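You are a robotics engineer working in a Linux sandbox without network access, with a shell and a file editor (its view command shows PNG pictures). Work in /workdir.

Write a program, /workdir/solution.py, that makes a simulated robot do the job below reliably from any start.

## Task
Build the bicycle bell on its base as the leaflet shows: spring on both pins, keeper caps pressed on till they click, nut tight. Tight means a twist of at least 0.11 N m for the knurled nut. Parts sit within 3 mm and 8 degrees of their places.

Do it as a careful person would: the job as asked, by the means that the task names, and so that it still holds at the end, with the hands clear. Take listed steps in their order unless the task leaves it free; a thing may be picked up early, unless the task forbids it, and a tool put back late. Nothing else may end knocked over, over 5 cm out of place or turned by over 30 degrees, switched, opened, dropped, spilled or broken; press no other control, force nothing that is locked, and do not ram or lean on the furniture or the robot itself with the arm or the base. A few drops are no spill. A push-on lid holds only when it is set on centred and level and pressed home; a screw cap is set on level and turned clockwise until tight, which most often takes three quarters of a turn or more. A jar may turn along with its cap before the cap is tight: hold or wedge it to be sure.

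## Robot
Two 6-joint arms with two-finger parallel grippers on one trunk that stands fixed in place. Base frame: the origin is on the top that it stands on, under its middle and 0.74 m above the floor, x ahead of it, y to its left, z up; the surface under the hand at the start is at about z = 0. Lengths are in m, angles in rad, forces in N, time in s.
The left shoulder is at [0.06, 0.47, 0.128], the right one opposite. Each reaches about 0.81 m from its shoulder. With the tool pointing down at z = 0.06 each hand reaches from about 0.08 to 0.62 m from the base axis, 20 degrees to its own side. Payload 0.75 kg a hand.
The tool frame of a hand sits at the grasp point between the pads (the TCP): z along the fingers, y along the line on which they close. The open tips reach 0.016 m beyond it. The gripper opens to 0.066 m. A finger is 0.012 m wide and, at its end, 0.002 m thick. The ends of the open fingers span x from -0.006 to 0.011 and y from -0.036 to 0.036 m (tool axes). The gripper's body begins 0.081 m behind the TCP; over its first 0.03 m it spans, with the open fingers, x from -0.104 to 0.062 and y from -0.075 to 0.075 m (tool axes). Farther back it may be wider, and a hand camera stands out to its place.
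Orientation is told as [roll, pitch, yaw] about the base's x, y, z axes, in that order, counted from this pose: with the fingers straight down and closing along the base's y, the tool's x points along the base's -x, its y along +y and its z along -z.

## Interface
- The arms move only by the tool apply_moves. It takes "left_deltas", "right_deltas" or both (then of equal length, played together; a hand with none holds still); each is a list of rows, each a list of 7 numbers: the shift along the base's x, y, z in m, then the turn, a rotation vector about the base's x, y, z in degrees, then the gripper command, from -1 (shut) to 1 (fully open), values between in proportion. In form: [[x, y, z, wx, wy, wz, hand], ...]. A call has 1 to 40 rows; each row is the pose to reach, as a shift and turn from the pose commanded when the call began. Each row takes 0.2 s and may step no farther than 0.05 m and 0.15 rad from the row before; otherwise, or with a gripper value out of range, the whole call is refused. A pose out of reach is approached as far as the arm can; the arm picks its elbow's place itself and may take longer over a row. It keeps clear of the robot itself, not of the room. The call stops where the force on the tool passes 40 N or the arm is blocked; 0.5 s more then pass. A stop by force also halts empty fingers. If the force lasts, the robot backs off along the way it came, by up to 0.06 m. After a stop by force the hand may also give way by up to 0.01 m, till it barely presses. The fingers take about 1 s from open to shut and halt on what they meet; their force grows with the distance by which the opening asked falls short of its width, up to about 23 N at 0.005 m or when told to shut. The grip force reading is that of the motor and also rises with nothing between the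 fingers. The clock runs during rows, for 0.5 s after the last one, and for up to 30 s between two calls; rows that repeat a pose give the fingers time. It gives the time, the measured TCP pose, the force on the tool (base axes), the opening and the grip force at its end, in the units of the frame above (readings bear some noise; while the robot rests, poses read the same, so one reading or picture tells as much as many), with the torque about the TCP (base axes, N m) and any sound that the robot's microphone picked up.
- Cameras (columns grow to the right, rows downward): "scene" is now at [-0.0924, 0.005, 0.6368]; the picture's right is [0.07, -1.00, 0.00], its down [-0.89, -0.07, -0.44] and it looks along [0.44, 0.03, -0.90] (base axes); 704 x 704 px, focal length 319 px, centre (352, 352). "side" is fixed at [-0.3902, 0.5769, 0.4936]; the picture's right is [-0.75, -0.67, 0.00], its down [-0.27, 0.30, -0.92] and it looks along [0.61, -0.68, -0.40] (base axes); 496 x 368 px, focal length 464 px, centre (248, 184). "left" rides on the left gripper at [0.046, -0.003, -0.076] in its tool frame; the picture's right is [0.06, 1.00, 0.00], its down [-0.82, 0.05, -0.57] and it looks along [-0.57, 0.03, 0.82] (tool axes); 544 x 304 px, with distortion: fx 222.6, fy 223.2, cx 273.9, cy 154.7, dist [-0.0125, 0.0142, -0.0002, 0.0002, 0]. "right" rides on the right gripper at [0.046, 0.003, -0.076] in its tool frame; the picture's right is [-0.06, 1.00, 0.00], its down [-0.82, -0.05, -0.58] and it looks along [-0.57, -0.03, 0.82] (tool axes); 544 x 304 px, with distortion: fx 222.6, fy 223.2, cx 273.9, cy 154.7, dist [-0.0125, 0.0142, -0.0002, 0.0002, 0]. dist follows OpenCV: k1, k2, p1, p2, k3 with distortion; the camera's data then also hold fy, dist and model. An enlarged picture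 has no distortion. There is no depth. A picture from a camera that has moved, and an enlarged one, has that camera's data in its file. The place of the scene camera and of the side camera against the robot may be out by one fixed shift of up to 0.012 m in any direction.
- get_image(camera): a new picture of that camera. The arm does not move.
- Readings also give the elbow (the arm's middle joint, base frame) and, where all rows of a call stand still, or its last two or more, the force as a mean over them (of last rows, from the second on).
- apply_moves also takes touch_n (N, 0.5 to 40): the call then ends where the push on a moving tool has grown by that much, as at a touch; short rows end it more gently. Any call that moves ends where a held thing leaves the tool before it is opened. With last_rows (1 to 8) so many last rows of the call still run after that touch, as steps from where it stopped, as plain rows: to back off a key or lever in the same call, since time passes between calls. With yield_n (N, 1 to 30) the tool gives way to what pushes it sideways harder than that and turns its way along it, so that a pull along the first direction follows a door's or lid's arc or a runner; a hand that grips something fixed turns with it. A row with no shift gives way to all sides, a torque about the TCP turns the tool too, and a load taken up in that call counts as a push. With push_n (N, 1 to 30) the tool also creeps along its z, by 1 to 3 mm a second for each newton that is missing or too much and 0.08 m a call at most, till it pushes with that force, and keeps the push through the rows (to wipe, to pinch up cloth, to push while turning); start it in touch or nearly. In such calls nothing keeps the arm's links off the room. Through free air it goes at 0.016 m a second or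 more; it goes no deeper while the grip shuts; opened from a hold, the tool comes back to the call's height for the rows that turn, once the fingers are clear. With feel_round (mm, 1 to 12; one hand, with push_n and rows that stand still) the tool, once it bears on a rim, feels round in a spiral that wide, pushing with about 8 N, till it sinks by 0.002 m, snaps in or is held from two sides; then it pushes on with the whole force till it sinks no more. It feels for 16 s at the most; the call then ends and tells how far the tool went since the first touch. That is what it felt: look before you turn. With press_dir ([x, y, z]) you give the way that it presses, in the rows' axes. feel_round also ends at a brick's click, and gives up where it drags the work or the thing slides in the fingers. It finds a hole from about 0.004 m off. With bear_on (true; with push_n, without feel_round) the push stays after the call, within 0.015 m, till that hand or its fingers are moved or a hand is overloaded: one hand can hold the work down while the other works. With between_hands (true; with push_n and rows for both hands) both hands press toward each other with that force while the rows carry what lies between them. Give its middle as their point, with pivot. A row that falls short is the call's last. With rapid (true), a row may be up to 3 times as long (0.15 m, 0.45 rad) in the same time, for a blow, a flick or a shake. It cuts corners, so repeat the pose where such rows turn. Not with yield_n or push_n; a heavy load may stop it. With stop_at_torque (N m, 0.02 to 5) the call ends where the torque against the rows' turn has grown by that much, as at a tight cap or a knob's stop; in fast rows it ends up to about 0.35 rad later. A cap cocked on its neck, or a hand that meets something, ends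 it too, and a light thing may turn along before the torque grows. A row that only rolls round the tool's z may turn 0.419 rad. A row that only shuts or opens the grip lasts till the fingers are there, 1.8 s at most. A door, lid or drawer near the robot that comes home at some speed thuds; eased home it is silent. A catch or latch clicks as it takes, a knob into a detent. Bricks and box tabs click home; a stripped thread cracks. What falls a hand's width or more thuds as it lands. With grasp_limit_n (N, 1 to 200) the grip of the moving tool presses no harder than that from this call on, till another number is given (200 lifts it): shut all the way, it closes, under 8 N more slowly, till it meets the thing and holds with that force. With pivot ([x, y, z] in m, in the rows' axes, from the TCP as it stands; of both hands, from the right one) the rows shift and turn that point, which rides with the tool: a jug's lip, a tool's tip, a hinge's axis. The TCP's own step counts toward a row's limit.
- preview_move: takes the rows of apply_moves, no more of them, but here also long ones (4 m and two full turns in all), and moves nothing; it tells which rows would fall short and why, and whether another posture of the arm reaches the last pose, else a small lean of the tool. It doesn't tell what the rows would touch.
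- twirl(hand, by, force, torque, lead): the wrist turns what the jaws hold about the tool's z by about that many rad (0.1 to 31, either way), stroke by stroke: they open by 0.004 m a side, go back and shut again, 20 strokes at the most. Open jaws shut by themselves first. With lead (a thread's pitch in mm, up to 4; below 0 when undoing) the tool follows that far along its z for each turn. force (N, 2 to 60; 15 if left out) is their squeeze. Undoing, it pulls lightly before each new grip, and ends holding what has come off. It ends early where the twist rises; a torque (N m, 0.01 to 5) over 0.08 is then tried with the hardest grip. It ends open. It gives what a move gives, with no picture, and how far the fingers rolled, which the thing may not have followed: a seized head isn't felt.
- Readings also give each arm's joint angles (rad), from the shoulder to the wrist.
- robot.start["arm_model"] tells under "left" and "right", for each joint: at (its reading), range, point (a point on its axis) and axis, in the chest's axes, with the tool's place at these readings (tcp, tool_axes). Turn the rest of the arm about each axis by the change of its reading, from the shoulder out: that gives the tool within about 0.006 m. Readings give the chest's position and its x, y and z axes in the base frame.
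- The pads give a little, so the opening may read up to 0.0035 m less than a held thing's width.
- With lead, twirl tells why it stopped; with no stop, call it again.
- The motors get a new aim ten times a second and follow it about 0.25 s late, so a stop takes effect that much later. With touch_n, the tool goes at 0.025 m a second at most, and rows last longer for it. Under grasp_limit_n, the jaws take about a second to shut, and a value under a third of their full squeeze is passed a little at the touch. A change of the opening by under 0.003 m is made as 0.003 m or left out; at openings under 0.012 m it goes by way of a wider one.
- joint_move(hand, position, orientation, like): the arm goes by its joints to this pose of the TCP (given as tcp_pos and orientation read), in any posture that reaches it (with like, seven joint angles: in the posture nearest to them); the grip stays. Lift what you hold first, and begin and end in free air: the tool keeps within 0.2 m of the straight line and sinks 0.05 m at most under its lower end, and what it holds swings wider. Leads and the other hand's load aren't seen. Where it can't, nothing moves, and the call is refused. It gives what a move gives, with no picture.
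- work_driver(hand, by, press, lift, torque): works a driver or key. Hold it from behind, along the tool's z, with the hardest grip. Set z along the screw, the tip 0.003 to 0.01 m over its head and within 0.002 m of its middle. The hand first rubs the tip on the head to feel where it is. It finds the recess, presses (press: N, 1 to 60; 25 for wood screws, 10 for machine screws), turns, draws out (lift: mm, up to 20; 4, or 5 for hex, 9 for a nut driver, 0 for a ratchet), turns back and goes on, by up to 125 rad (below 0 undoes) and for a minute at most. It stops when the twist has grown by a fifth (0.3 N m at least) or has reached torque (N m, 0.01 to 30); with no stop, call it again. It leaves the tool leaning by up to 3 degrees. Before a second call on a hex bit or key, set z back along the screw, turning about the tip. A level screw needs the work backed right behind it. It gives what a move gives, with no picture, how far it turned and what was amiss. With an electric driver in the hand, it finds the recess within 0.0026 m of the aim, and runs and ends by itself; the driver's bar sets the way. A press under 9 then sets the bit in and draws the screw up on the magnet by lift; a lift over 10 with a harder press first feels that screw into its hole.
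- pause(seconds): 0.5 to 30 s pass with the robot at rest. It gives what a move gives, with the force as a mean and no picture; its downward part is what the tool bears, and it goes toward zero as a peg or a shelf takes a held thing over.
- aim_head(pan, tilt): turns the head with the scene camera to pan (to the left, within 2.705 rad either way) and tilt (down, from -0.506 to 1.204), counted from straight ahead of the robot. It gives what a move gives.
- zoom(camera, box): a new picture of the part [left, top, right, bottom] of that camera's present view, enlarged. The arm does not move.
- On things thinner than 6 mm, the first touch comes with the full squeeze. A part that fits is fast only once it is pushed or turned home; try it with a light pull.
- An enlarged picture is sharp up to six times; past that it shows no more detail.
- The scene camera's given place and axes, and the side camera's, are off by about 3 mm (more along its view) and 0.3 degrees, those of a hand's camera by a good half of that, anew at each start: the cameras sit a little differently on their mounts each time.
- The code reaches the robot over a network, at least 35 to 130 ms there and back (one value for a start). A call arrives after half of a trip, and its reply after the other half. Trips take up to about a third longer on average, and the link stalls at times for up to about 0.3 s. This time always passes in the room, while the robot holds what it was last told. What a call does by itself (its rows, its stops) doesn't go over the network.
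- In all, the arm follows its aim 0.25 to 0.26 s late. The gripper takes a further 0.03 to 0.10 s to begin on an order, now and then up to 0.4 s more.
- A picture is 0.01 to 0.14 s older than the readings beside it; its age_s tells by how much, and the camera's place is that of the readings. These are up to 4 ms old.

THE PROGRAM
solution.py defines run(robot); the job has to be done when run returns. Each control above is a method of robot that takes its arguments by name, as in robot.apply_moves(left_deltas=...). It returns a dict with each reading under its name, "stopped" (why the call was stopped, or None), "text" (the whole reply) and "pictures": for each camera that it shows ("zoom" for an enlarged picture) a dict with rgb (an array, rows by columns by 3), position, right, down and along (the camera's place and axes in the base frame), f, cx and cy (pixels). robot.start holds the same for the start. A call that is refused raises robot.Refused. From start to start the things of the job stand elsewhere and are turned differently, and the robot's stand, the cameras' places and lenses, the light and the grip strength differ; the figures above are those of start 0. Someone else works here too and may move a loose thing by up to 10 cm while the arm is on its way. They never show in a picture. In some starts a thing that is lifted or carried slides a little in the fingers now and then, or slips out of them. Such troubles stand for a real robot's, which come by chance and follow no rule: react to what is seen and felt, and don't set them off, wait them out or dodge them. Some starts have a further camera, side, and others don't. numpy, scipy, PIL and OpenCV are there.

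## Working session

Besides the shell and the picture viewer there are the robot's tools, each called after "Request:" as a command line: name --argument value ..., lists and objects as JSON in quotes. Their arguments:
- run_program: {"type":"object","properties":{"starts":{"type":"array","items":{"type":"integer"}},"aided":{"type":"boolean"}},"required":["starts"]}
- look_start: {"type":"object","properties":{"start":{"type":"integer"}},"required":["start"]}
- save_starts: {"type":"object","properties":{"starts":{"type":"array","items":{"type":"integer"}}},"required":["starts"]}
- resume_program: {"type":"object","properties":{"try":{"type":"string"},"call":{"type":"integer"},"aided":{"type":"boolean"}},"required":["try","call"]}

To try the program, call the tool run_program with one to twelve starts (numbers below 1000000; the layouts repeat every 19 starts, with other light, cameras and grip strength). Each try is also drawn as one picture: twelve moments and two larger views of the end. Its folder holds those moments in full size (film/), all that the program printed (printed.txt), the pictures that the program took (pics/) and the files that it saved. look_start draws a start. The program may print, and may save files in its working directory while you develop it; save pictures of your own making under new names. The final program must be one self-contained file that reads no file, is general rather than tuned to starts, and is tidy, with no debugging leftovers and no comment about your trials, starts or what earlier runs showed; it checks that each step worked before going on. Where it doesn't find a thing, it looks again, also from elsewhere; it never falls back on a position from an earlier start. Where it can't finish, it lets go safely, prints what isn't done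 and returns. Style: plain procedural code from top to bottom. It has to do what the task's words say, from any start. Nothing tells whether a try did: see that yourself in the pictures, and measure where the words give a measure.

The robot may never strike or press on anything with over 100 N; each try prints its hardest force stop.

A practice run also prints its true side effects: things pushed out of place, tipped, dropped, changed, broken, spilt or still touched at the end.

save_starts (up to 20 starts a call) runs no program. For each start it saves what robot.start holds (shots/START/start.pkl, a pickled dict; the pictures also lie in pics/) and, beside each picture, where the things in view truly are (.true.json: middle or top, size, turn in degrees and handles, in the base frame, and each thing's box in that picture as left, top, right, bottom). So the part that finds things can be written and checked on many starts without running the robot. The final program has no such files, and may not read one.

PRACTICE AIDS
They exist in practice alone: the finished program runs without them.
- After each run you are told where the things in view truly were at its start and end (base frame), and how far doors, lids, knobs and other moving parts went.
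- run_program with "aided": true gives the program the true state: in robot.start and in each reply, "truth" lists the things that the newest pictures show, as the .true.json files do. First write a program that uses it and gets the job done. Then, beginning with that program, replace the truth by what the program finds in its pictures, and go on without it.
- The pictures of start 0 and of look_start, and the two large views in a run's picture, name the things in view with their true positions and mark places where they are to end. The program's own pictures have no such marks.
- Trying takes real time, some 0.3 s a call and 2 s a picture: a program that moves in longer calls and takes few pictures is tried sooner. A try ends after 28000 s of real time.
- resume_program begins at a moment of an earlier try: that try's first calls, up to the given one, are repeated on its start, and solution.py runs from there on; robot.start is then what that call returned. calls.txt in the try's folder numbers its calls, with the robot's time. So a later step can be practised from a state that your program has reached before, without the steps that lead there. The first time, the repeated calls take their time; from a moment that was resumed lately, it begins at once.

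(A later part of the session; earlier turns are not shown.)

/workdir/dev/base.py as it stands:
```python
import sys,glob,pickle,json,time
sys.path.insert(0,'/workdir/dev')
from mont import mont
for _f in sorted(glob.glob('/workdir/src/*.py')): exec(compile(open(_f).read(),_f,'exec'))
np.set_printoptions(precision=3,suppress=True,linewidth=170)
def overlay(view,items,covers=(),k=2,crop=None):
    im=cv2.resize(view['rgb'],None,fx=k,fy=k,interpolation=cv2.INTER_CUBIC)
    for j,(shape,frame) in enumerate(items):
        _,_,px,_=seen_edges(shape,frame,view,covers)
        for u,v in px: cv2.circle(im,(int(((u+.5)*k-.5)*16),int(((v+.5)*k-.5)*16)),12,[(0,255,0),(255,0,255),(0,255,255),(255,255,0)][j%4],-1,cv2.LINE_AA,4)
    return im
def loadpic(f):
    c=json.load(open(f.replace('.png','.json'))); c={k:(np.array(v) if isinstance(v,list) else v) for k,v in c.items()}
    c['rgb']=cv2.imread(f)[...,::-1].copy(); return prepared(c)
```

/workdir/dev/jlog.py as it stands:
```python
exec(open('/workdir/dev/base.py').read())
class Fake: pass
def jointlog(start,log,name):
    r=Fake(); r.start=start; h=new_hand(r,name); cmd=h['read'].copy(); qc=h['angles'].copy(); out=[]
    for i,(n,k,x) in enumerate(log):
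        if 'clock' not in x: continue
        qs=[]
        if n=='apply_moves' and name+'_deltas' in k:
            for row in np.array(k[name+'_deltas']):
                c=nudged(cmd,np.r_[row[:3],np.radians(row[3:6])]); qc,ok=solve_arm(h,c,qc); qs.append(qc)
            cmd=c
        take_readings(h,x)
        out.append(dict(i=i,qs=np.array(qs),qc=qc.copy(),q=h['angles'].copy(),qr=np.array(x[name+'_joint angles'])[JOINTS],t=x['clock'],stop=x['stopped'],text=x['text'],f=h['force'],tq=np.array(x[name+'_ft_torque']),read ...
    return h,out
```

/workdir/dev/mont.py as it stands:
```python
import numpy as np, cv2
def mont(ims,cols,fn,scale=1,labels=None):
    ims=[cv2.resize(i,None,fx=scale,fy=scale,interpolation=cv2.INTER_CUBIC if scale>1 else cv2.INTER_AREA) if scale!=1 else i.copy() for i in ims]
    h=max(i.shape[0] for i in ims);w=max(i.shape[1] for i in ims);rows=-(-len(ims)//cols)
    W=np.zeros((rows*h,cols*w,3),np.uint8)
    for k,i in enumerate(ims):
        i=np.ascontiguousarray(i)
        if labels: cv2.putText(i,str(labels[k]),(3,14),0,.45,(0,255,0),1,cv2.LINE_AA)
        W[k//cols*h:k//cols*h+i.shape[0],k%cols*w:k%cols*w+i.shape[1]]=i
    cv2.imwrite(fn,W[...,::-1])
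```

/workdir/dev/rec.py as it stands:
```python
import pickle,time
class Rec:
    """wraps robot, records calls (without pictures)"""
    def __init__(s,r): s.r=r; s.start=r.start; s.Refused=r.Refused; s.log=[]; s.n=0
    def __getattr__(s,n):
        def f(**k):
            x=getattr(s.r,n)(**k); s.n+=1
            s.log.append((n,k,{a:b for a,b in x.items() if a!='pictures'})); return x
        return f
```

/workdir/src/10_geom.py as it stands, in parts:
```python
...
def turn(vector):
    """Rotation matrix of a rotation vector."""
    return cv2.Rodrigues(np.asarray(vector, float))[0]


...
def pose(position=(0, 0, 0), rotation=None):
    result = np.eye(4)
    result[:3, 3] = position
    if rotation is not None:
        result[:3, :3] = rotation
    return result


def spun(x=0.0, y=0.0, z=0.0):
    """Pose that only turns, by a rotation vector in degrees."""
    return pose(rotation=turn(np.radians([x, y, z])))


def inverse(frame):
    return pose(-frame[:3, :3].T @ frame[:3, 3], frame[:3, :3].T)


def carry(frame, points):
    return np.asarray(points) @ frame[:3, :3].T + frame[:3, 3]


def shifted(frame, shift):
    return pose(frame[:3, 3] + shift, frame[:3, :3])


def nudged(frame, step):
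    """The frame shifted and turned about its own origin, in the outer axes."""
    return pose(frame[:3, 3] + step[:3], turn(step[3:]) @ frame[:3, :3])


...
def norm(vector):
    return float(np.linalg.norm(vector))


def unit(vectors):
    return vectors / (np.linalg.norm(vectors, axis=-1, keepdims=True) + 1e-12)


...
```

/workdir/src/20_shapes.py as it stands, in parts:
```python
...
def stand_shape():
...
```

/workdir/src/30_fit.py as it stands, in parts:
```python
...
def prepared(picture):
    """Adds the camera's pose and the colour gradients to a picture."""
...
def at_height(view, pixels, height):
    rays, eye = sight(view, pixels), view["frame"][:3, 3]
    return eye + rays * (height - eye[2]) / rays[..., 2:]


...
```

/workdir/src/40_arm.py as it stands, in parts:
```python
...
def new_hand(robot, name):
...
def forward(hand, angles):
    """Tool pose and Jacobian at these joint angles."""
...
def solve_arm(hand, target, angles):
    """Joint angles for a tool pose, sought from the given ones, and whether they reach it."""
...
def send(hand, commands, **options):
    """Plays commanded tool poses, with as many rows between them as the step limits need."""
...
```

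```bash
cd /workdir; cat > /tmp/b.py <<'E'
exec(open('/workdir/dev/jlog.py').read())
np.set_printoptions(precision=1)
for s in (5,):
    o=pickle.load(open(f'runs/008_start{s}/out.pkl','rb'))
    st=dict(o['start']); st['left_orientation']=[0,0,0]
    h,L=jointlog(st,o['log'],'left'); L=[e for e in L if e['i'] in o['cam']]
    for e in L:
        c=o['cam'][e['i']]; e['C']=pose(c['position'],Rotation.from_matrix(np.array([c['right'],c['down'],c['along']]).T).as_matrix())
    Ms=np.array([gap(h['mount'],inverse(e['read'])@e['C']) for e in L])
    M=nudged(h['mount'],Ms.mean(0))
    for e in L: e['qq']=solve_arm(h,pose(e['read'][:3,3],(e['C']@inverse(M))[:3,:3]),e['q'])[0]
    q0=L[0]['qc']
    for e in L:
        J=forward(h,e['qq'])[1]; tau=-J.T@np.r_[e['f'],e['tq']]
        print(' '.join('%5.1f'%v for v in (e['qc']-q0)*1e3),'|',' '.join('%5.1f'%v for v in (e['qq']-q0)*1e3),'|',' '.join('%5.2f'%v for v in tau))
E
python /tmp/b.py | sed 's/ -0\.0 /    . /g; s/  0\.0 /    . /g;s/ -0\.0 /    . /g; s/  0\.0 /    . /g'| cut -c1-230
```

```text
    .     .     .     .     .     . |  -2.5  25.4 -13.2  10.3  24.3  -1.1 | -0.20  0.09  2.39 -0.13  1.57 -0.02
  5.0     .     .     .     .     . |  -2.4  23.5 -11.2  10.4  22.9  -6.5 |  0.20 -0.09  2.22  0.06  1.52 -0.02
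 10.0     .     .     .     .     . |   0.4  20.6  -7.8  10.6  21.8  -7.0 |  0.42 -0.18  1.86  0.23  1.36  0.01
 11.5     .     .     .     .     . |   0.6  20.1  -7.4  10.7  21.6  -6.9 | -0.17 -0.05  1.94 -0.06  1.35  0.02
 13.0     .     .     .     .     . |   7.1  20.1  -8.2   8.0  22.1  -4.4 | -0.10 -0.46  0.45 -0.11  0.65  0.00
 13.0     .     .     .     .     . |   7.2  19.7  -8.3   7.9  22.2  -4.6 |  0.27 -0.35  0.70  0.11  0.75 -0.01
 10.0     .     .     .     .     . |   7.4  19.1  -8.2   7.8  22.3  -5.0 | -0.10 -0.82  0.73 -0.09  1.08 -0.01
  6.5     .     .     .     .     . |   2.0  17.7  -7.6  11.1  22.6  -6.6 |  0.23 -0.68  0.42  0.02  0.71  0.02
  3.0     .     .     .     .     . |   1.5  17.2  -7.5  10.1  22.7  -7.1 |  0.00 -0.44  0.89 -0.06  0.93 -0.03
    .     .     .     .     .     . |  -0.2  17.2  -8.2   8.1  23.4  -6.0 | -0.23 -0.62  1.03 -0.21  1.14 -0.03
 -3.0     .     .     .     .     . |  -1.4  16.8  -8.3   8.0  23.5  -6.3 | -0.48 -0.91  0.08 -0.30  0.65 -0.02
 -6.0     .     .     .     .     . |  -5.0  16.3  -8.0   7.4  22.8  -5.4 |  0.07 -0.58  0.20  0.00  0.58  0.01
 -7.5     .     .     .     .     . |  -9.0  15.6  -8.3   8.5  25.9  -5.9 | -0.25 -1.09 -0.78 -0.06  0.15  0.01
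    .     .     .     .     .     . |  -5.5  16.0  -8.9   6.6  26.3  -1.8 |  0.37 -0.26  0.77  0.16  0.63  0.03
    .  25.0     .     .     .     . |  -4.9  15.6  -3.3   8.4  17.8  -1.4 | -0.01  0.39  0.73  0.04  0.20 -0.02
    .  50.0     .     .     .     . |  -6.0  34.5  -4.2   9.9  21.5  -7.2 | -0.48  0.29 -0.73 -0.21 -0.67 -0.00
    .  57.5     .     .     .     . |  -6.1  41.9  -3.2  10.3  20.9  -7.7 |  0.14  0.35 -0.66  0.07 -0.65  0.00
    .  65.0     .     .     .     . |  -6.4  49.4  -3.0  10.4  20.4  -7.9 | -0.21  0.29 -0.43 -0.11 -0.54  0.01
    .  65.0     .     .     .     . |  -6.3  49.7  -2.8  10.4  20.2  -7.9 | -0.12  0.55 -0.39 -0.02 -0.58 -0.00
    .  50.0     .     .     .     . |  -6.1  49.9  -3.2   9.6  21.9  -7.7 | -0.36 -0.30 -0.84 -0.18 -0.54  0.02
    .  32.5     .     .     .     . |  -5.7  49.9  -4.3   8.0  22.7  -6.9 | -0.08 -0.78 -0.19 -0.00  0.20  0.02
    .  15.0     .     .     .     . |  -5.1  39.8  -5.0   7.7  22.9  -6.2 |  0.41 -0.97  0.74  0.24  1.05  0.01
    .     .     .     .     .     . |  -5.3  26.4  -4.8   7.3  25.1  -6.7 | -0.01 -1.34 -0.40 -0.03  0.39  0.00
    . -15.0     .     .     .     . |  -5.0  10.4  -5.3  10.4  23.6  -6.3 |  0.10 -0.55  0.73 -0.01  0.72  0.00
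    . -30.0     .     .     .     . |  -4.5  -2.5  -8.6  10.1  27.3  -5.6 | -0.12 -0.54  0.84 -0.09  0.81 -0.05
    . -37.5     .     .     .     . |  -4.5  -9.9  -9.3   9.9  27.5  -6.0 |  0.28 -1.14 -0.02  0.13  0.61  0.00
    .     .     .     .     .     . |  -5.3  -9.9  -9.6  10.2  26.2  -6.5 |  0.07  0.02 -1.13 -0.05 -0.91 -0.01
    .     .  12.0     .     .     . |  -5.2  -9.6  -4.3  10.5  25.3  -6.1 |  0.23  0.79  0.68  0.11  0.04 -0.00
    .     .  24.0     .     .     . |  -5.7 -10.0  12.3   8.1  23.2  -6.7 | -0.05  0.80  0.65  0.06  0.11 -0.00
    .     .  27.6     .     .     . |  -4.8  -9.6  15.1   8.0  22.9  -5.7 | -0.20  0.75  0.84 -0.05  0.14  0.01
    .     .  31.2     .     .     . |  -5.0  -9.2  16.3   8.3  24.7  -5.9 |  0.04  0.62  0.34  0.02  0.01  0.01
    .     .  31.2     .     .     . |  -5.5  -8.5  15.7   8.3  25.4  -6.5 | -0.23  0.39  0.22 -0.13  0.02 -0.02
    .     .  24.0     .     .     . |  -5.6  -8.4  15.9   8.1  25.5  -6.6 |  0.19  0.10 -0.54  0.04 -0.50 -0.01
    .     .  15.6     .     .     . |  -4.6  -8.7  12.9   9.5  24.7  -5.9 | -0.37 -0.81 -2.36 -0.09 -1.18  0.01
    .     .   7.2     .     .     . |  -4.7  -7.9   2.9   9.0  27.9  -5.7 |  0.07 -0.58 -2.55  0.01 -1.61 -0.01
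    .     .     .     .     .     . |  -4.8  -7.2  -6.9   7.9  27.1  -6.3 |  0.17 -0.78 -2.24 -0.00 -1.20 -0.01
    .     .  -7.2     .     .     . |  -5.0  -8.1 -12.7   9.9  26.8  -7.3 | -0.08 -0.62 -2.44  0.03 -1.33  0.01
    .     . -14.4     .     .     . |  -4.7  -7.3 -15.9   9.0  26.8  -7.0 | -0.35 -0.45 -2.19 -0.20 -1.47  0.01
    .     . -18.0     .     .     . |  -5.1  -7.7 -24.0   8.8  26.7  -7.7 |  0.15 -0.57 -2.36  0.04 -1.31  0.00
    .     .     .     .     .     . |  -4.7  -7.2 -15.6   9.4  27.5  -7.1 |  0.23  1.08  1.20  0.11  0.19 -0.01
    .     .     .   8.0     .     . |  -4.5  -6.8 -15.5  12.0  27.7  -6.9 |  0.06  0.43  0.11  0.10 -0.10  0.03
    .     .     .  16.0     .     . |  -4.7  -6.5 -11.7  21.5  24.5  -7.0 | -0.15  0.11 -0.67 -0.02 -0.44 -0.01
    .     .     .  18.4     .     . |  -4.6  -6.8 -11.0  21.8  24.5  -6.9 | -0.11 -0.23 -1.13  0.05 -0.57 -0.02
    .     .     .  20.8     .     . |  -4.4  -6.2 -11.5  21.9  24.9  -6.9 |  0.50  0.74  0.51  0.29  0.05  0.01
    .     .     .  20.8     .     . |  -4.8  -6.6 -10.5  30.3  24.3  -7.6 | -0.08  0.24  0.36 -0.02  0.00 -0.02
    .     .     .  16.0     .     . |  -4.8  -6.1 -10.4  30.3  24.3  -7.6 | -0.55  0.49  0.50 -0.33  0.03  0.01
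    .     .     .  10.4     .     . |  -5.0  -5.8 -10.4  17.8  24.8  -6.6 |  0.13  0.27 -0.03  0.04 -0.21 -0.01
    .     .     .   4.8     .     . |  -5.0  -5.6 -10.4  17.7  24.9  -6.7 |  0.18 -0.02 -0.48  0.08 -0.26 -0.01
    .     .     .     .     .     . |  -5.0  -6.0  -8.9  11.6  22.8  -7.1 | -0.02  0.48 -0.13 -0.02 -0.30 -0.04
    .     .     .  -4.8     .     . |  -6.9  -4.8 -10.9  11.6  23.9  -9.4 |  0.08  0.43  0.15  0.01 -0.06 -0.03
    .     .     .  -9.6     .     . |  -6.6  -5.4  -9.7  -0.2  24.1  -7.7 | -0.01  0.15 -0.34 -0.05 -0.21 -0.01
    .     .     . -12.0     .     . |  -6.6  -5.1  -9.7  -0.3  24.2  -7.8 |  0.07  0.07 -0.01 -0.02  0.06 -0.01
    .     .     .     .     .     . |  -6.0  -4.6 -10.5   8.6  24.4  -7.3 | -0.26 -0.13 -0.24 -0.08 -0.10  0.02
    .     .     .     .   5.0     . |  -6.6  -4.4  -9.0   8.7  24.9  -7.9 | -0.06  0.29  0.93 -0.01  0.50  0.02
    .     .     .     .  10.0     . |  -5.8  -4.9  -7.3  10.6  29.8  -7.5 |  0.08  0.12 -0.02  0.02 -0.03  0.01
    .     .     .     .  11.5     . |  -5.7  -4.7  -7.5  10.5  30.1  -7.5 |  0.14  0.23  0.17  0.02  0.05 -0.03
    .     .     .     .  13.0     . |  -5.9  -4.7  -7.2  10.4  30.2  -7.6 |  0.28 -0.01 -0.18  0.04  0.03  0.01
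    .     .     .     .  13.0     . |  -5.6  -4.6  -7.4  10.3  30.6  -7.5 |  0.05  0.06 -0.03  0.01  0.04  0.01
    .     .     .     .  10.0     . |  -5.6  -4.3  -7.4  10.3  30.7  -7.5 |  0.11  0.04 -0.10  0.05  0.01  0.02
    .     .     .     .   6.5     . |  -5.7  -4.4  -7.3  10.3  31.0  -7.7 |  0.51 -0.26 -1.44  0.23 -0.78  0.00
    .     .     .     .   3.0     . |  -5.7  -3.8  -8.4   9.3  26.2  -7.0 |  0.31  0.39  0.56  0.08  0.07 -0.00
    .     .     .     .     .     . |  -5.7  -3.8  -8.5   9.2  26.3  -7.0 |  0.21  0.76  0.17  0.05 -0.41 -0.03
    .     .     .     .  -3.0     . |  -5.5  -3.6  -8.4   9.2  25.9  -6.9 |  0.06 -0.11 -0.91 -0.01 -0.68  0.01
    .     .     .     .  -6.0     . |  -5.6  -3.3  -9.5   8.4  21.6  -7.5 |  0.14  0.32 -0.36  0.03 -0.58 -0.00
    .     .     .     .  -7.5     . |  -5.7  -3.2  -9.3   8.3  21.1  -7.8 | -0.19  0.41 -0.29 -0.10 -0.54  0.03
    .     .     .     .     .     . |  -5.3  -3.1  -9.5   8.4  22.0  -7.5 | -0.01  0.23  0.07 -0.03  0.03  0.01
    .     .     .     .     .   5.0 |  -5.3  -3.0  -9.6   8.1  23.2  -0.8 | -0.38  0.03 -0.22 -0.17 -0.06  0.03
    .     .     .     .     .  10.0 |  -5.3  -2.7  -9.7   8.0  23.4  -0.8 |  0.21 -0.10 -0.16  0.09  0.04  0.02
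    .     .     .     .     .  11.5 |  -5.0  -2.6  -9.5   8.0  23.4  -0.6 |  0.12  0.11 -0.01  0.06  0.07  0.02
    .     .     .     .     .  13.0 |  -5.2  -2.6  -9.4   7.9  23.8  -0.7 |  0.27 -0.29 -0.42  0.10 -0.06 -0.01
    .     .     .     .     .  13.0 |  -5.4  -2.4  -9.4   8.4  23.8   0.6 |  0.06  0.22  0.13  0.02  0.02 -0.01
    .     .     .     .     .  10.0 |  -5.1  -3.3  -7.5   9.7  22.7   2.2 |  0.00  0.20  0.05  0.11 -0.18  0.01
    .     .     .     .     .   6.5 |  -5.3  -3.3  -7.5  10.1  24.6   1.8 |  0.12 -0.36 -1.72  0.03 -0.93 -0.01
    .     .     .     .     .   3.0 |  -5.3  -3.0  -8.3  10.0  24.9   1.7 |  0.05 -0.10 -1.00 -0.02 -0.56 -0.01
    .     .     .     .     .     . |  -5.2  -2.9  -8.4  11.3  24.9  -7.0 |  0.12  0.29  0.04  0.09 -0.27 -0.03
    .     .     .     .     .  -3.0 |  -5.2  -2.8  -8.2  11.3  24.6  -6.9 | -0.11  0.23 -0.06  0.01 -0.30  0.01
    .     .     .     .     .  -6.0 |  -5.5  -2.6  -8.4  11.4  24.7  -7.0 | -0.40  0.28 -0.08 -0.15 -0.32  0.02
    .     .     .     .     .  -7.5 |  -5.2  -3.0  -9.2  10.8  27.3 -11.9 |  0.18 -0.05 -0.87  0.06 -0.63  0.00
    .     .     .     .     .     . |  -6.0  -1.8 -10.2  10.5  24.4 -12.7 |  0.29  0.45  0.57  0.13  0.05  0.01
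    .     .     .     .     .     . |  -5.4  -1.2  -8.6  10.1  22.5 -12.3 |  0.12  0.25 -0.06  0.02 -0.23 -0.03
    .     .     .     .     .     . |  -5.0  -1.2  -7.7   9.8  21.7 -12.1 |  0.35  0.04  0.03  0.18 -0.06 -0.03
    .     .     .     .     .     . |  -5.0  -0.5  -7.9   9.6  21.4 -12.0 |  0.07  0.50  0.07  0.02 -0.24 -0.02
```

```bash
cd /workdir; cat > solution.py <<'E'
exec(open('/workdir/dev/base.py').read())
from rec import Rec
def run(robot):
    robot=Rec(robot); h=new_hand(robot,'left'); out=dict(start={k:v for k,v in robot.start.items() if k!='pictures'},T={})
    h['command']=pose(h['read'][:3,3],DOWN)
    F=pose([.3,.14,.17],spun(z=-60)[:3,:3]@DOWN)
    send(h,[F]*4)
    q0=solve_arm(h,F,h['angles'])[0]
    def go(tag,qs):
        send(h,[forward(h,q)[0] for q in qs]); out['T'].setdefault(tag,[]).append((qs[-1]-q0,h['angles']-q0,gap(h['command'],h['read'])))
    E=np.eye(6)
    for k in range(30): go('roll',[q0+E[5]*.001*k])
    for k in range(30): go('waist',[q0+E[0]*.0007*k])
    for k in range(30): go('wrist',[q0+E[4]*.001*k])
    rng=np.random.default_rng(0)
    for k in range(10):
        q=solve_arm(h,shifted(F,rng.normal(0,.002,3)),q0)[0]; d=np.array([15,-60,-30,25,25,25])*1e-3
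        go('approach',[q+d,q+d,q+d*.66,q+d*.33,q,q])
    out['log']=robot.log; pickle.dump(out,open('out.pkl','wb'))
E
```

```text
(no output)
```

Request:
run_program --starts '[5]' --aided true

```text
start 5: the program ran to its end; ended at 91 s after 101 calls; force stops 0; side effects: none; picture: runs/009_start5/film.png
truly, at the start (base frame, m): thumb lever middle [0.162, 0.212, 0.032], turned -88.0 degrees; return spring middle [0.172, 0.115, 0.025], turned -88.0 degrees; step gear middle [0.074, 0.217, 0.027], turned -88.0 degrees; bell rotor middle [0.136, 0.037, 0.014], turned -72.0 degrees; striker ring middle [0.18, -0.198, 0.025], turned -55.0 degrees; striker ring middle [0.211, -0.243, 0.025], turned -55.0 degrees; bell dome middle [0.35, -0.207, 0.032], turned -140.0 degrees; keeper cap middle [0.24, -0.284, 0.024], turned -55.0 degrees; keeper cap middle [0.266, -0.321, 0.024], turned -55.0 degrees; knurled nut middle [0.133, -0.02, 0.007], turned 89.0 degrees; dome board middle [0.265, -0.224, 0.013], turned -55.0 degrees; leaflet middle [0.547, 0.124, 0.133], turned -90.0 degrees; gear board middle [0.126, 0.163, 0.016], turned -88.0 degrees
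truly, at the end (base frame, m): thumb lever middle [0.162, 0.212, 0.032], turned -88.0 degrees; return spring middle [0.172, 0.115, 0.025], turned -88.0 degrees; step gear middle [0.074, 0.217, 0.027], turned -88.0 degrees; bell rotor middle [0.136, 0.037, 0.014], turned -72.0 degrees; striker ring middle [0.18, -0.198, 0.025], turned -55.0 degrees; striker ring middle [0.211, -0.243, 0.025], turned -55.0 degrees; bell dome middle [0.35, -0.207, 0.032], turned -140.0 degrees; keeper cap middle [0.24, -0.284, 0.024], turned -55.0 degrees; keeper cap middle [0.266, -0.321, 0.024], turned -55.0 degrees; knurled nut middle [0.133, -0.02, 0.007], turned 89.0 degrees; gear board middle [0.126, 0.163, 0.016], turned -88.0 degrees; leaflet middle [0.547, 0.124, 0.133], turned -90.0 degrees; dome board middle [0.265, -0.224, 0.013], turned -55.0 degrees
```

```bash
cd /workdir; cat > /tmp/b.py <<'E'
import pickle,numpy as np
np.set_printoptions(precision=1,suppress=True,linewidth=200)
o=pickle.load(open('runs/009_start5/out.pkl','rb'))['T']
for t,j in(('roll',5),('waist',0),('wrist',4)):
    print(t,np.array([e[1][j] for e in o[t]])*1e3)
    if t!='roll':
        for k in (0,2,3,4):
            if k!=j: print('   ',k,np.array([e[1][k] for e in o[t]])*1e3)
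for e in o['approach']: print((e[1]-e[0])*1e3,e[2]*1e3)
E
python /tmp/b.py
```

```text
roll [-1.4 -1.6 -1.7 -0.9 -1.  -3.2 -3.3 -3.3 -3.5  2.5  2.3  2.1  1.9  3.1  3.1  3.3  3.2  9.2  9.4  9.2 13.9 13.9 13.7 14.1 13.9 13.9 13.7 13.7 16.7 16.8]
waist [-3.8 -4.  -5.1 -4.9 -4.4 -4.4 -4.4 -4.4 -3.7 -3.4 -3.8 -3.6 -2.8 -1.7 -0.7 -0.5  0.3  0.9  1.1  1.6  1.9  2.6  3.2  5.3  5.6  5.7  6.2  6.7  7.   7.5]
    2 [ -9.   -9.8  -9.9 -10.8  -9.9 -10.2 -10.4 -10.7 -11.2 -11.6 -11.9 -11.9 -12.7 -10.5 -11.  -11.  -12.8 -12.1 -12.8 -12.6 -13.  -13.5 -13.3 -11.2 -10.7 -11.3 -12.1 -12.2 -11.9 -12. ]
    3 [ 8.8  8.8 10.8 10.8 10.9 10.9 10.9 10.9 10.8 10.8 11.  11.1 11.  11.  11.1 11.1 11.1 11.2 11.2 11.2 11.2 11.1 11.2 11.3 11.4 11.4 11.4 11.4 11.4 11.4]
    4 [25.3 26.  26.5 27.2 26.  26.3 26.7 27.  27.4 27.7 26.3 26.6 27.1 26.2 26.6 26.8 27.8 26.6 27.1 27.  27.3 27.7 27.7 25.6 24.7 25.2 25.6 25.9 25.8 26.1]
wrist [25.7 22.2 21.8 21.8 22.1 22.1 21.9 25.9 25.8 26.1 26.  26.  28.4 42.2 42.7 43.5 44.  44.3 44.3 44.2 44.2 44.2 44.1 43.6 42.5 42.1 42.  42.  54.  54.6]
    0 [-2.  -4.8 -4.8 -5.5 -5.5 -5.5 -5.4 -5.5 -5.6 -5.6 -5.8 -5.8 -5.8 -5.8 -6.  -6.  -6.1 -6.3 -6.3 -6.5 -6.5 -6.5 -6.6 -6.7 -6.7 -6.3 -6.4 -6.4 -7.  -7. ]
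    2 [-12.2 -11.  -10.8 -10.6 -10.8 -10.8 -10.2  -9.6  -9.2  -9.5  -9.1  -9.1 -10.5 -12.7 -12.9 -14.1 -15.  -14.2 -14.2 -13.8 -13.8 -13.8 -13.4 -12.8 -10.4  -9.7  -9.3  -9.3  -8.9  -9.4]
    3 [ 9.5  9.9  9.9  9.9  9.9  9.9  9.9 11.4 11.4 11.4 11.4 11.4 11.2 11.8 11.8 11.8 11.8 11.8 11.8 11.7 11.7 11.7 11.7 11.7 11.6  9.6  9.6  9.6 10.2 10.2]
[ -5.  -12.5 -13.9  12.4  23.7  -4.2] [-1.6  1.4  9.2 -9.5  8.4  2.2]
[ -6.2  -9.5 -15.4  14.2  24.5  -7.7] [-1.2  1.2  8.5 -8.7 11.1  0.2]
[ -4.  -12.3 -14.5   9.   27.8  -4.9] [-1.7  2.   9.3 -4.5  7.8  0.2]
[ -5.6 -14.2 -10.5  11.4  21.9  -8.8] [-1.5  2.   8.9 -9.   7.5 -1.8]
[ -8.1  -9.5 -19.9   9.   30.4 -11.1] [ 0.3  2.2  9.8 -4.5  7.8 -1.8]
[ -5.6 -11.7 -17.   11.2  27.9  -6.8] [-1.1  1.7  9.8 -7.2  8.5  0.2]
[ -4.7 -12.6 -18.3  10.3  29.   -2.7] [-1.3  1.5 10.6 -7.6  7.1  3.2]
[ -7.2 -10.4 -18.2  12.2  28.   -5.3] [-0.6  1.7  9.7 -7.7  9.4  3.2]
[ -7.9  -9.7 -20.6  12.2  29.7  -7.1] [-0.2  1.6 10.1 -7.7  9.4  2.2]
[ -6.6 -13.7 -12.   14.2  25.3 -11.1] [-1.8  2.2  9.2 -8.7 11.1 -2.8]
```

```bash
cd /workdir; cat > /tmp/a.py <<'E'
exec(open('/workdir/dev/jlog.py').read())
np.set_printoptions(precision=3)
r=Fake(); r.start=pickle.load(open('shots/0/start.pkl','rb'))
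h=new_hand(r,'left'); print(h['pivots'],h['axes'],h['limits'],h['zero'],sep='\n')
for z in (.0,.05,.1,.14,.18,.22,.26,.3):
    q=np.array([0,0,1.4,0,1.5,0]); out=[]
    for d in np.arange(.3,.8,.005):
        q,ok=solve_arm(h,pose([h['pivots'][0,0]+d,h['pivots'][0,1],z],DOWN),q)
        if not ok: break
        out.append((d,q[2],q[4]))
    out=np.array(out); q=np.array([0,0,1.4,0,1.5,0]); mn=.3
    for d in np.arange(.3,.0,-.005):
        q,ok=solve_arm(h,pose([h['pivots'][0,0]+d,h['pivots'][0,1],z],DOWN),q)
        if not ok or (q<h['limits'][:,0]+.05).any() or (q>h['limits'][:,1]-.05).any(): break
        mn=d
    print(z,'min',round(mn,3),'max',[round(out[out[:,1]>e][-1,0],3) for e in (.3,.45,.6,.8)],out[-1,2])
print([k for k in r.start if k not in('pictures',)])
E
python /tmp/a.py; ls shots/0 shots/0/pics; head -c 900 shots/0/pics/*scene.true.json
```

```text
[[0.06  0.47  0.08 ]
 [0.06  0.47  0.128]
 [0.099 0.425 0.428]
 [0.227 0.278 0.474]
 [0.29  0.204 0.496]
 [0.29  0.205 0.392]]
[[ 0.     0.    -1.   ]
 [ 0.755  0.655  0.   ]
 [ 0.755  0.655  0.   ]
 [-0.638  0.735 -0.229]
 [ 0.755  0.655 -0.   ]
 [ 0.008 -0.008  1.   ]]
[[-3.054  3.054]
 [-1.815  1.222]
 [ 0.035  3.107]
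 [-3.054  3.054]
 [-1.833  2.199]
 [-3.054  3.054]]
[0.856 0.    1.34  0.001 1.813 0.855]
0.0 min 0.05 max [np.float64(0.6), np.float64(0.595), np.float64(0.585), np.float64(0.57)] 1.6208420599691298
0.05 min 0.005 max [np.float64(0.59), np.float64(0.585), np.float64(0.58), np.float64(0.565)] 1.6699483621595208
0.1 min 0.005 max [np.float64(0.58), np.float64(0.575), np.float64(0.565), np.float64(0.55)] 1.8069823730263979
0.14 min 0.005 max [np.float64(0.565), np.float64(0.56), np.float64(0.55), np.float64(0.535)] 1.8415146408305267
0.18 min 0.005 max [np.float64(0.55), np.float64(0.545), np.float64(0.535), np.float64(0.52)] 1.947918627493493
0.22 min 0.005 max [np.float64(0.525), np.float64(0.525), np.float64(0.515), np.float64(0.495)] 2.025696219893224
0.26 min 0.005 max [np.float64(0.505), np.float64(0.5), np.float64(0.49), np.float64(0.47)] 2.0820126322123733
0.3 min 0.03 max [np.float64(0.475), np.float64(0.47), np.float64(0.46), np.float64(0.44)] 2.143303224306457
['stopped', 'text', 'clock', 'left_tcp_pos', 'left_orientation', 'left_ft_force', 'left_ft_torque', 'left_gripper_width', 'left_gripper_force', 'left_joint angles', 'left_elbow', 'right_tcp_pos', 'right_orientation', 'right_ft_force', 'right_ft_torque', 'right_gripper_width', 'right_gripper_force', 'right_joint angles', 'right_elbow', 'chest position', 'chest axes', 'head pan, tilt', 'arm_model']
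shots/0:
pics
start.pkl

shots/0/pics:
000_left.json
000_left.png
000_left.true.json
000_right.json
000_right.png
000_right.true.json
000_scene.json
000_scene.png
000_scene.true.json
000_side.json
000_side.png
000_side.true.json
{"time_s": 0.0, "things": [{"name": "thumb lever", "centre": [0.169, 0.236, 0.032], "size": [0.055, 0.062, 0.017], "yaw": -110.0, "tilt": 0, "foot_top_z": [0.023, 0.04], "box": [237, 354, 274, 371]}, {"name": "return spring", "centre": [0.142, 0.142, 0.025], "size": [0.04, 0.006, 0.006], "yaw": -110.0, "tilt": 0, "foot_top_z": [0.022, 0.028], "box": [290, 373, 307, 382]}, {"name": "step gear", "centre": [0.088, 0.273, 0.027], "size": [0.025, 0.023, 0.008], "yaw": -110.0, "tilt": 0, "foot_top_z": [0.023, 0.032], "box": [223, 390, 237, 403]}, {"name": "bell rotor", "centre": [0.1, -0.017, 0.013], "size": [0.057, 0.015, 0.026], "yaw": -52.0, "tilt": 0, "foot_top_z": [0.0, 0.026], "box": [361, 395, 385, 414]}, {"name": "striker ring", "centre": [0.156, -0.121, 0.025], "size": [0.018, 0.018, 0.003], "yaw": -83.0, "tilt": 0, "foot_top_z": [0.023, 0.026], "box": [420, 377, 429, 385]}, {"name": 
```

```bash
cd /workdir; cat > /tmp/a.py <<'E'
exec(open('/workdir/dev/jlog.py').read())
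S=stand_shape(); W={'L':np.array([.06,.47]),'R':np.array([.06,-.47])}; Bs={}
for s in range(19):
    st=pickle.load(open(f'shots/{s}/start.pkl','rb')); sc=prepared(st['pictures']['scene'])
    im=sc['smooth']; m=((im[...,2]>1.5*im[...,0]+8)&(im[...,2]>1.25*im[...,1])).astype(np.uint8)
    n,lab,sta,ce=cv2.connectedComponentsWithStats(m); X=at_height(sc,ce,.06)
    ok=[i for i in range(1,n) if abs(X[i,1])<.25 and 0.05<X[i,0]<.42 and sta[i,4]>15]
    T=json.load(open(f'shots/{s}/pics/000_scene.true.json'))['things']
    t=''
    if ok:
        i=max(ok,key=lambda i:sta[i,4]); b=X[i,:2]+[0,.062*(-1 if s==8 else 1)]
        t='bell %s L%.2f R%.2f'%(b.round(2),norm(b-W['L']),norm(b-W['R']))
    print(s,t,' '.join('%s %.2f/%.2f'%(x['name'].split()[-1],norm(x['centre'][:2]-W['L']),norm(x['centre'][:2]-W['R'])) for x in T if x['name'].split()[-1] not in('board','leaflet')).replace('0.','.'))
E
python /tmp/a.py
```

```text
0 bell [0.22 0.08] L0.42 R0.58 lever .26/.71 spring .34/.62 gear .20/.74 rotor .49/.45 ring .60/.36 ring .65/.31 dome .44/.65 cap .70/.27 cap .75/.23 nut .73/.43
1 bell [0.31 0.04] L0.50 R0.57 lever .30/.76 spring .38/.67 gear .24/.76 rotor .42/.70 ring .66/.34 ring .71/.30 dome .53/.60 cap .76/.25 cap .80/.22 nut .52/.49
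2 bell [0.31 0.09] L0.46 R0.61 lever .35/.88 spring .36/.78 gear .26/.90 rotor .37/.72 ring .60/.45 ring .65/.41 dome .84/.31 cap .70/.37 cap .74/.33 nut .52/.49
3 bell [0.17 0.04] L0.44 R0.53 lever .25/.74 spring .35/.67 gear .25/.70 rotor .55/.52 ring .63/.32 ring .68/.27 dome .85/.27 cap .73/.22 cap .78/.18 nut .50/.44 pack 1.11/.51
4 bell [ 0.27 -0.11] L0.62 R0.41 lever .40/.67 spring .49/.59 gear .36/.64 rotor .69/.28 ring .79/.30 ring .85/.27 dome .76/.44 cap .89/.25 cap .94/.24 nut .73/.34
5 bell [0.22 0.04] L0.46 R0.53 lever .28/.69 spring .37/.60 gear .25/.69 rotor .44/.51 ring .68/.30 ring .73/.27 dome .74/.39 cap .78/.26 cap .82/.25 nut .50/.46
6 bell [0.27 0.05] L0.47 R0.56 lever .27/.80 spring .36/.75 gear .25/.74 rotor .40/.62 ring .67/.31 ring .73/.27 dome .61/.56 cap .78/.24 cap .82/.22 nut .47/.48
7 bell [0.16 0.09] L0.40 R0.57 lever .21/.74 spring .31/.64 gear .22/.73 rotor .48/.47 ring .56/.40 ring .62/.34 dome .79/.25 nut .77/.19
8 bell [ 0.13 -0.04] L0.51 R0.44 lever .70/.29 spring .60/.38 gear .73/.34 rotor .61/.46 ring .40/.61 ring .36/.67 dome .40/.71 cap .33/.72 cap .30/.76 nut .51/.43
9 bell [ 0.26 -0.06] L0.56 R0.46 lever .39/.65 spring .45/.55 gear .31/.68 rotor .48/.60 ring .73/.33 ring .78/.29 dome .64/.54 cap .83/.27 cap .87/.25 nut .77/.21
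10 bell [0.26 0.04] L0.47 R0.55 lever .29/.71 spring .38/.61 gear .25/.70 rotor .56/.39 ring .62/.38 ring .67/.34 dome .79/.20 cap .72/.31 cap .77/.28 nut .77/.32
11 bell [0.31 0.09] L0.45 R0.61 lever .27/.74 spring .37/.66 gear .24/.71 rotor .51/.65 ring .60/.40 ring .66/.36 dome .73/.40 cap .71/.33 cap .75/.30 nut .81/.25
12 bell [ 0.26 -0.  ] L0.51 R0.51 lever .42/.71 spring .45/.61 gear .33/.74 rotor .57/.42 ring .67/.29 ring .73/.23 dome .71/.36 cap .78/.18 cap .82/.14 nut .69/.25
13 bell [0.21 0.04] L0.46 R0.53 lever .27/.83 spring .35/.75 gear .22/.79 rotor .50/.57 ring .63/.34 ring .68/.28 dome .61/.33 cap .73/.23 cap .77/.19 nut .57/.53
14 bell [ 0.31 -0.01] L0.54 R0.52 lever .33/.69 spring .42/.64 gear .33/.63 rotor .56/.42 ring .70/.29 ring .76/.26 dome .66/.48 cap .81/.23 cap .85/.22 nut .92/.19
15 bell [0.31 0.09] L0.46 R0.61 lever .34/.88 spring .39/.80 gear .26/.86 rotor .22/.78 ring .61/.34 ring .67/.30 dome .81/.27 cap .72/.26 cap .76/.23 nut .58/.52
16 bell [ 0.22 -0.01] L0.51 R0.49 lever .32/.71 spring .41/.63 gear .29/.67 rotor .54/.41 ring .66/.33 ring .71/.29 dome .62/.32 cap .76/.26 cap .81/.24 nut .89/.14
17 bell [0.31 0.09] L0.45 R0.61 lever .32/.73 spring .39/.63 gear .25/.74 rotor .31/.95 ring .55/.44 ring .60/.38 dome .69/.25 cap .64/.33 cap .68/.29 nut .53/.57
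18 bell [0.17 0.04] L0.44 R0.52 lever .33/.72 spring .38/.62 gear .25/.75 rotor .55/.41 ring .63/.31 ring .68/.26 dome .61/.41 cap .73/.21 cap .78/.16 nut .81/.16
```

```bash
cd /workdir
cat > src/40_arm.py <<'E'
# ---------------------------------------------------------------- moving the arms
# Friction lets each joint rest anywhere within a dead band around its command, and gravity shifts
# that band. Each hand learns the shift as it moves and leads its commands by it. The wrist joints
# only move in small jerks, so the last tenths of a millimetre are left to the first three joints.

JOINTS = [0, 1, 3, 4, 5, 6]
DOWN = np.diag([-1.0, 1.0, -1.0])
FULL_OPENING = 0.066
BANDS = np.array([2.6, 14.0, 5.5, 0.0, 0.0, 0.0]) * 1e-3


def new_hand(robot, name):
    model, chest = robot.start["arm_model"][name], np.array(robot.start["chest position"])
    side = 1 if name == "left" else -1
    along = unit(np.array([-0.574, 0.0343 * side, 0.818]))
    right = unit(np.cross(np.cross(along, [0.0595 * side, 0.998, 0]), along))
    hand = dict(
        robot=robot, name=name, side=side, grip=1.0, lean=np.eye(3), tips=np.array([0, 0, 0.016]), lead=np.zeros(6),
        zero=np.array(model["at"])[JOINTS], limits=np.array(model["range"])[JOINTS],
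        pivots=np.array(model["point"])[JOINTS] + chest, axes=unit(np.array(model["axis"])[JOINTS]),
        home=pose(np.array(model["tcp"]) + chest, Rotation.from_matrix(np.array(model["tool_axes"]).T).as_matrix()),
        mount=pose([0.0464, -0.0028 * side, -0.0757 - 0.0005 * side], np.array([right, np.cross(along, right), along]).T))
    take_readings(hand, robot.start)
    hand["command"] = hand["read"].copy()
    return hand


def forward(hand, angles):
    """Tool pose and Jacobian at these joint angles."""
    frame, axes, pivots = np.eye(4), [], []
    for axis, pivot, angle in zip(hand["axes"], hand["pivots"], angles - hand["zero"]):
        axes.append(frame[:3, :3] @ axis)
        pivots.append(carry(frame, pivot))
        rotation = turn(axis * angle)
        frame = frame @ pose(pivot - rotation @ pivot, rotation)
    frame = frame @ hand["home"]
    return frame, np.c_[np.cross(axes, frame[:3, 3] - pivots), axes].T


def solve_arm(hand, target, angles):
    """Joint angles for a tool pose, sought from the given ones, and whether they reach it."""
    for _ in range(25):
        frame, jacobian = forward(hand, angles)
        miss = gap(frame, target)
        if np.abs(miss).max() < 2e-6:
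            return angles, True
        step = np.linalg.solve(jacobian.T @ jacobian + 1e-6 * np.eye(6), jacobian.T @ miss)
        angles = angles + step / max(1.0, np.abs(step).max() / 0.5)
    return angles, False


def solve_stiff(hand, position, point, angles):
    """Joint angles that bring a point of the tool to a position without moving the wrist."""
    for _ in range(3):
        frame, jacobian = forward(hand, angles)
        arm = frame[:3, :3] @ point
        slopes = jacobian[:3, :3] + np.cross(jacobian[3:, :3].T, arm).T
        angles = angles + np.r_[np.linalg.solve(slopes, position - frame[:3, 3] - arm), 0, 0, 0]
    return angles


def take_readings(hand, reply):
    name = hand["name"]
    hand["read"] = pose(reply[name + "_tcp_pos"],
                        Rotation.from_euler("xyz", reply[name + "_orientation"]).as_matrix() @ DOWN)
    hand["angles"] = solve_arm(hand, hand["read"], np.array(reply[name + "_joint angles"])[JOINTS])[0]
    hand["opening"] = reply[name + "_gripper_width"]
    hand["force"] = np.array(reply[name + "_ft_force"])
    hand["reply"] = reply


def grip_frame(hand):
    """Where the middle of the fingertips is, with the hand's true lean."""
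    return pose(hand["read"][:3, 3], hand["lean"] @ hand["read"][:3, :3]) @ pose(hand["tips"])


def as_read(hand, frame):
    """The tool pose that the readings show when the fingertips are at this frame."""
    tool = frame @ pose(-hand["tips"])
    return pose(tool[:3, 3], hand["lean"].T @ tool[:3, :3])


def send(hand, commands, **options):
    """Plays commanded tool poses, with as many rows between them as the step limits need."""
    poses, last = [], hand["command"]
    for command in commands:
        step = gap(last, command)
        count = max(1, math.ceil(norm(step[:3]) / 0.04), math.ceil(norm(step[3:]) / 0.14))
        poses += [nudged(last, step * (index + 1) / count) for index in range(count)]
        last = command
    while poses:
        steps = np.array([gap(hand["command"], item) for item in poses[:40]])
        count = len(steps) if np.linalg.norm(steps[:, 3:], axis=1).max() < 2.8 else 19
        rows = np.c_[steps[:count, :3], np.degrees(steps[:count, 3:]), np.full(count, hand["grip"])]
        reply = hand["robot"].apply_moves(**{hand["name"] + "_deltas": rows.tolist()}, **options)
        hand["command"], poses = poses[count - 1], poses[count:]
        take_readings(hand, reply)
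        if reply["stopped"] or "out of reach" in reply["text"]:
            hand["command"] = forward(hand, hand["angles"] + hand["lead"])[0]
            return False
    return True


def drive(hand, path, learn=True):
    """Takes the joints through a list of angles and slackens them at the last. Tells whether nothing stopped it."""
    before = hand["angles"]
    ways = np.diff([before] + path, axis=0)
    ways = np.sign(ways) * (np.abs(ways) * len(path) > 0.0003)
    pushes = [before + 0.8 * ways[0] * BANDS] * (len(path) > 1) + list(path + ways * BANDS)
    if not send(hand, [forward(hand, angles + hand["lead"])[0] for angles in pushes + pushes[-1:] + path[-1:]]):
        return False
    stiff = np.array_equal(path[-1][3:], before[3:])
    if stiff and np.abs(hand["angles"] - before)[3:].max() < 0.003:
        hand["angles"] = solve_stiff(hand, hand["read"][:3, 3], np.zeros(3), np.r_[hand["angles"][:3], before[3:]])
    if learn:
        stuck = np.abs(hand["angles"] - before) < 0.3 * np.abs(path[-1] - before)
        change = path[-1] - hand["angles"] + 0.15 * stuck * ways[-1] * BANDS
        hand["lead"] = np.clip(hand["lead"] + change * np.where(BANDS > 0, 0.9, 1.0 if stiff else 0.8), -0.06, 0.06)
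    return True


def line_to(hand, frame, pace):
    """Joint angles along the straight way of the fingertips to a frame, at most pace (m) apart."""
    step, path = gap(hand["read"], as_read(hand, frame)), [hand["angles"]]
    count = max(1, math.ceil(norm(step[:3]) / pace), math.ceil(norm(step[3:]) / 0.1))
    for index in range(count):
        path.append(solve_arm(hand, nudged(hand["read"], step * (index + 1) / count), path[-1])[0])
    return path[1:]


def glide(hand, frame, pace=0.01, learn=True):
    path = line_to(hand, frame, pace)
    return drive(hand, path + path[-1:] * 0, learn)


def trim(hand, position, point=np.zeros(3), learn=True):
    """Moves a point of the grip frame to a position close by, without the wrist."""
    offset = hand["tips"] + point
    slant = (hand["lean"] - np.eye(3)) @ hand["read"][:3, :3] @ offset
    return drive(hand, [solve_stiff(hand, position - slant, offset, hand["angles"])], learn)


def settle(hand, frame, within=0.3 * MM, point=np.zeros(3), tries=8):
    """Brings the grip frame to a frame by the readings, most exactly at a given point of it."""
    for attempt in range(tries + 1):
        miss = carry(frame, point) - carry(grip_frame(hand), point)
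        askew = norm(gap(grip_frame(hand), frame)[3:]) > (0.008 + 10 * within) * (1 + attempt / 2)
        if norm(miss * [1, 1, 0.4]) < within and not askew:
            return True
        if attempt < tries and not (glide(hand, frame) if askew or norm(miss) > 4 * MM else
                                    trim(hand, carry(frame, point), point)):
            break
    return False
E
cat > solution.py <<'E'
exec(open('/workdir/dev/base.py').read())
from rec import Rec
def run(robot):
    robot=Rec(robot); H={n:new_hand(robot,n) for n in('left','right')}; out=dict(start={k:v for k,v in robot.start.items() if k!='pictures'},T=[])
    rng=np.random.default_rng(0)
    def travel(h,F):
        q=solve_arm(h,as_read(h,F),np.r_[h['angles'][0],0,1.3,0,1.7,h['angles'][5]])[0]; q0=h['angles']; n=int(np.abs(q-q0).max()/.1)+2
        s=np.linspace(0,1,n+1)[1:]; s=s*s*(3-2*s)
        drive(h,[q0+(q-q0)*k for k in s])
    for h in H.values(): travel(h,pose([.26,.47*h['side'],.24],DOWN))
    for h in H.values():
        sd=h['side']
        for p,yaw,lean in(([.25,.27,.1],-40,0),([.25,.1,.17],-90,0),([.22,-.03,.16],10,0),([.26,-.1,.165],-90,-25)):
            F=pose(np.array(p)*[1,sd,1],spun(z=yaw*sd)[:3,:3]@DOWN)@spun(y=lean)
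            travel(h,shifted(F,[0,0,.02])); e0=gap(grip_frame(h),shifted(F,[0,0,.02])); n0=robot.n
            ok=settle(h,F); n=robot.n-n0; es=[]
            for k in range(5):
                F=shifted(F,[0,0,-.002]); trim(h,F[:3,3]); e=gap(grip_frame(h),F); es.append('%.2f/%.1f'%(norm(e[:2])*1e3,e[2]*1e3))
            print(h['name'][0],np.round(e0[:3]*1e3),ok,n,*es,'%.1f'%np.degrees(norm(e[3:])),np.round(h['lead']*1e3))
            glide(h,shifted(F,[0,0,.03]))
        travel(h,pose([.26,.47*h['side'],.24],DOWN))
    out['log']=robot.log; pickle.dump(out,open('out.pkl','wb'))
E
python - <<'E'
exec(open('/workdir/dev/jlog.py').read())
r=Fake(); r.start=pickle.load(open('/workdir/shots/15/start.pkl','rb'))
for n in('left','right'):
  h=new_hand(r,n); sd=h['side']; q0=h['angles']
  for p,yaw,lean in(([.26,.47,.24],0,0),([.25,.27,.1],-40,0),([.25,.1,.17],-90,0),([.22,-.03,.16],10,0),([.26,-.1,.165],-90,-25),([.26,.47,.24],0,0)):
    F=pose(np.array(p)*[1,sd,1],spun(z=yaw*sd)[:3,:3]@DOWN)@spun(y=lean)
    q,ok=solve_arm(h,as_read(h,shifted(F,[0,0,.02])),np.r_[q0[0],0,1.3,0,1.7,q0[5]]); print(q,ok,F[:3,2],np.array([forward(h,q0+(q-q0)*k)[0][2,3] for k in np.linspace(0,1,6)])); q0=q
E
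```

```text
[ 0.001 -0.51   1.89  -0.     1.762 -0.   ] True [ 0.  0. -1.] [0.27  0.281 0.286 0.287 0.284 0.276]
[ 0.811 -0.22   2.124  0.     1.239  0.112] True [ 0.  0. -1.] [0.276 0.25  0.222 0.194 0.165 0.136]
[ 1.096  0.194  1.394 -0.     1.554 -0.475] True [ 0.  0. -1.] [0.136 0.154 0.17  0.184 0.196 0.206]
[1.261 0.673 0.662 0.001 1.807 1.435] True [ 0.  0. -1.] [0.206 0.209 0.209 0.207 0.203 0.196]
[ 1.175  0.617  0.812  0.169  1.311 -0.407] True [ 0.    -0.423 -0.906] [0.196 0.194 0.193 0.194 0.196 0.2  ]
[ 0.001 -0.51   1.89  -0.     1.762 -0.   ] True [ 0.  0. -1.] [0.2   0.24  0.269 0.285 0.288 0.276]
[-0.    -0.51   1.89  -0.     1.762 -0.001] True [ 0.  0. -1.] [0.27  0.286 0.294 0.296 0.289 0.276]
[ 0.811 -0.221  2.124  0.     1.239  0.112] True [ 0.  0. -1.] [0.276 0.25  0.222 0.194 0.165 0.136]
[ 1.096  0.193  1.395 -0.     1.554 -0.475] True [ 0.  0. -1.] [0.136 0.154 0.17  0.184 0.196 0.206]
[1.261 0.671 0.665 0.001 1.806 1.435] True [ 0.  0. -1.] [0.206 0.209 0.209 0.207 0.203 0.196]
[ 1.175  0.616  0.814  0.169  1.31  -0.407] True [ 0.     0.423 -0.906] [0.196 0.194 0.193 0.194 0.196 0.2  ]
[-0.    -0.51   1.89  -0.     1.762 -0.001] True [ 0.  0. -1.] [0.2   0.24  0.269 0.285 0.288 0.276]
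```

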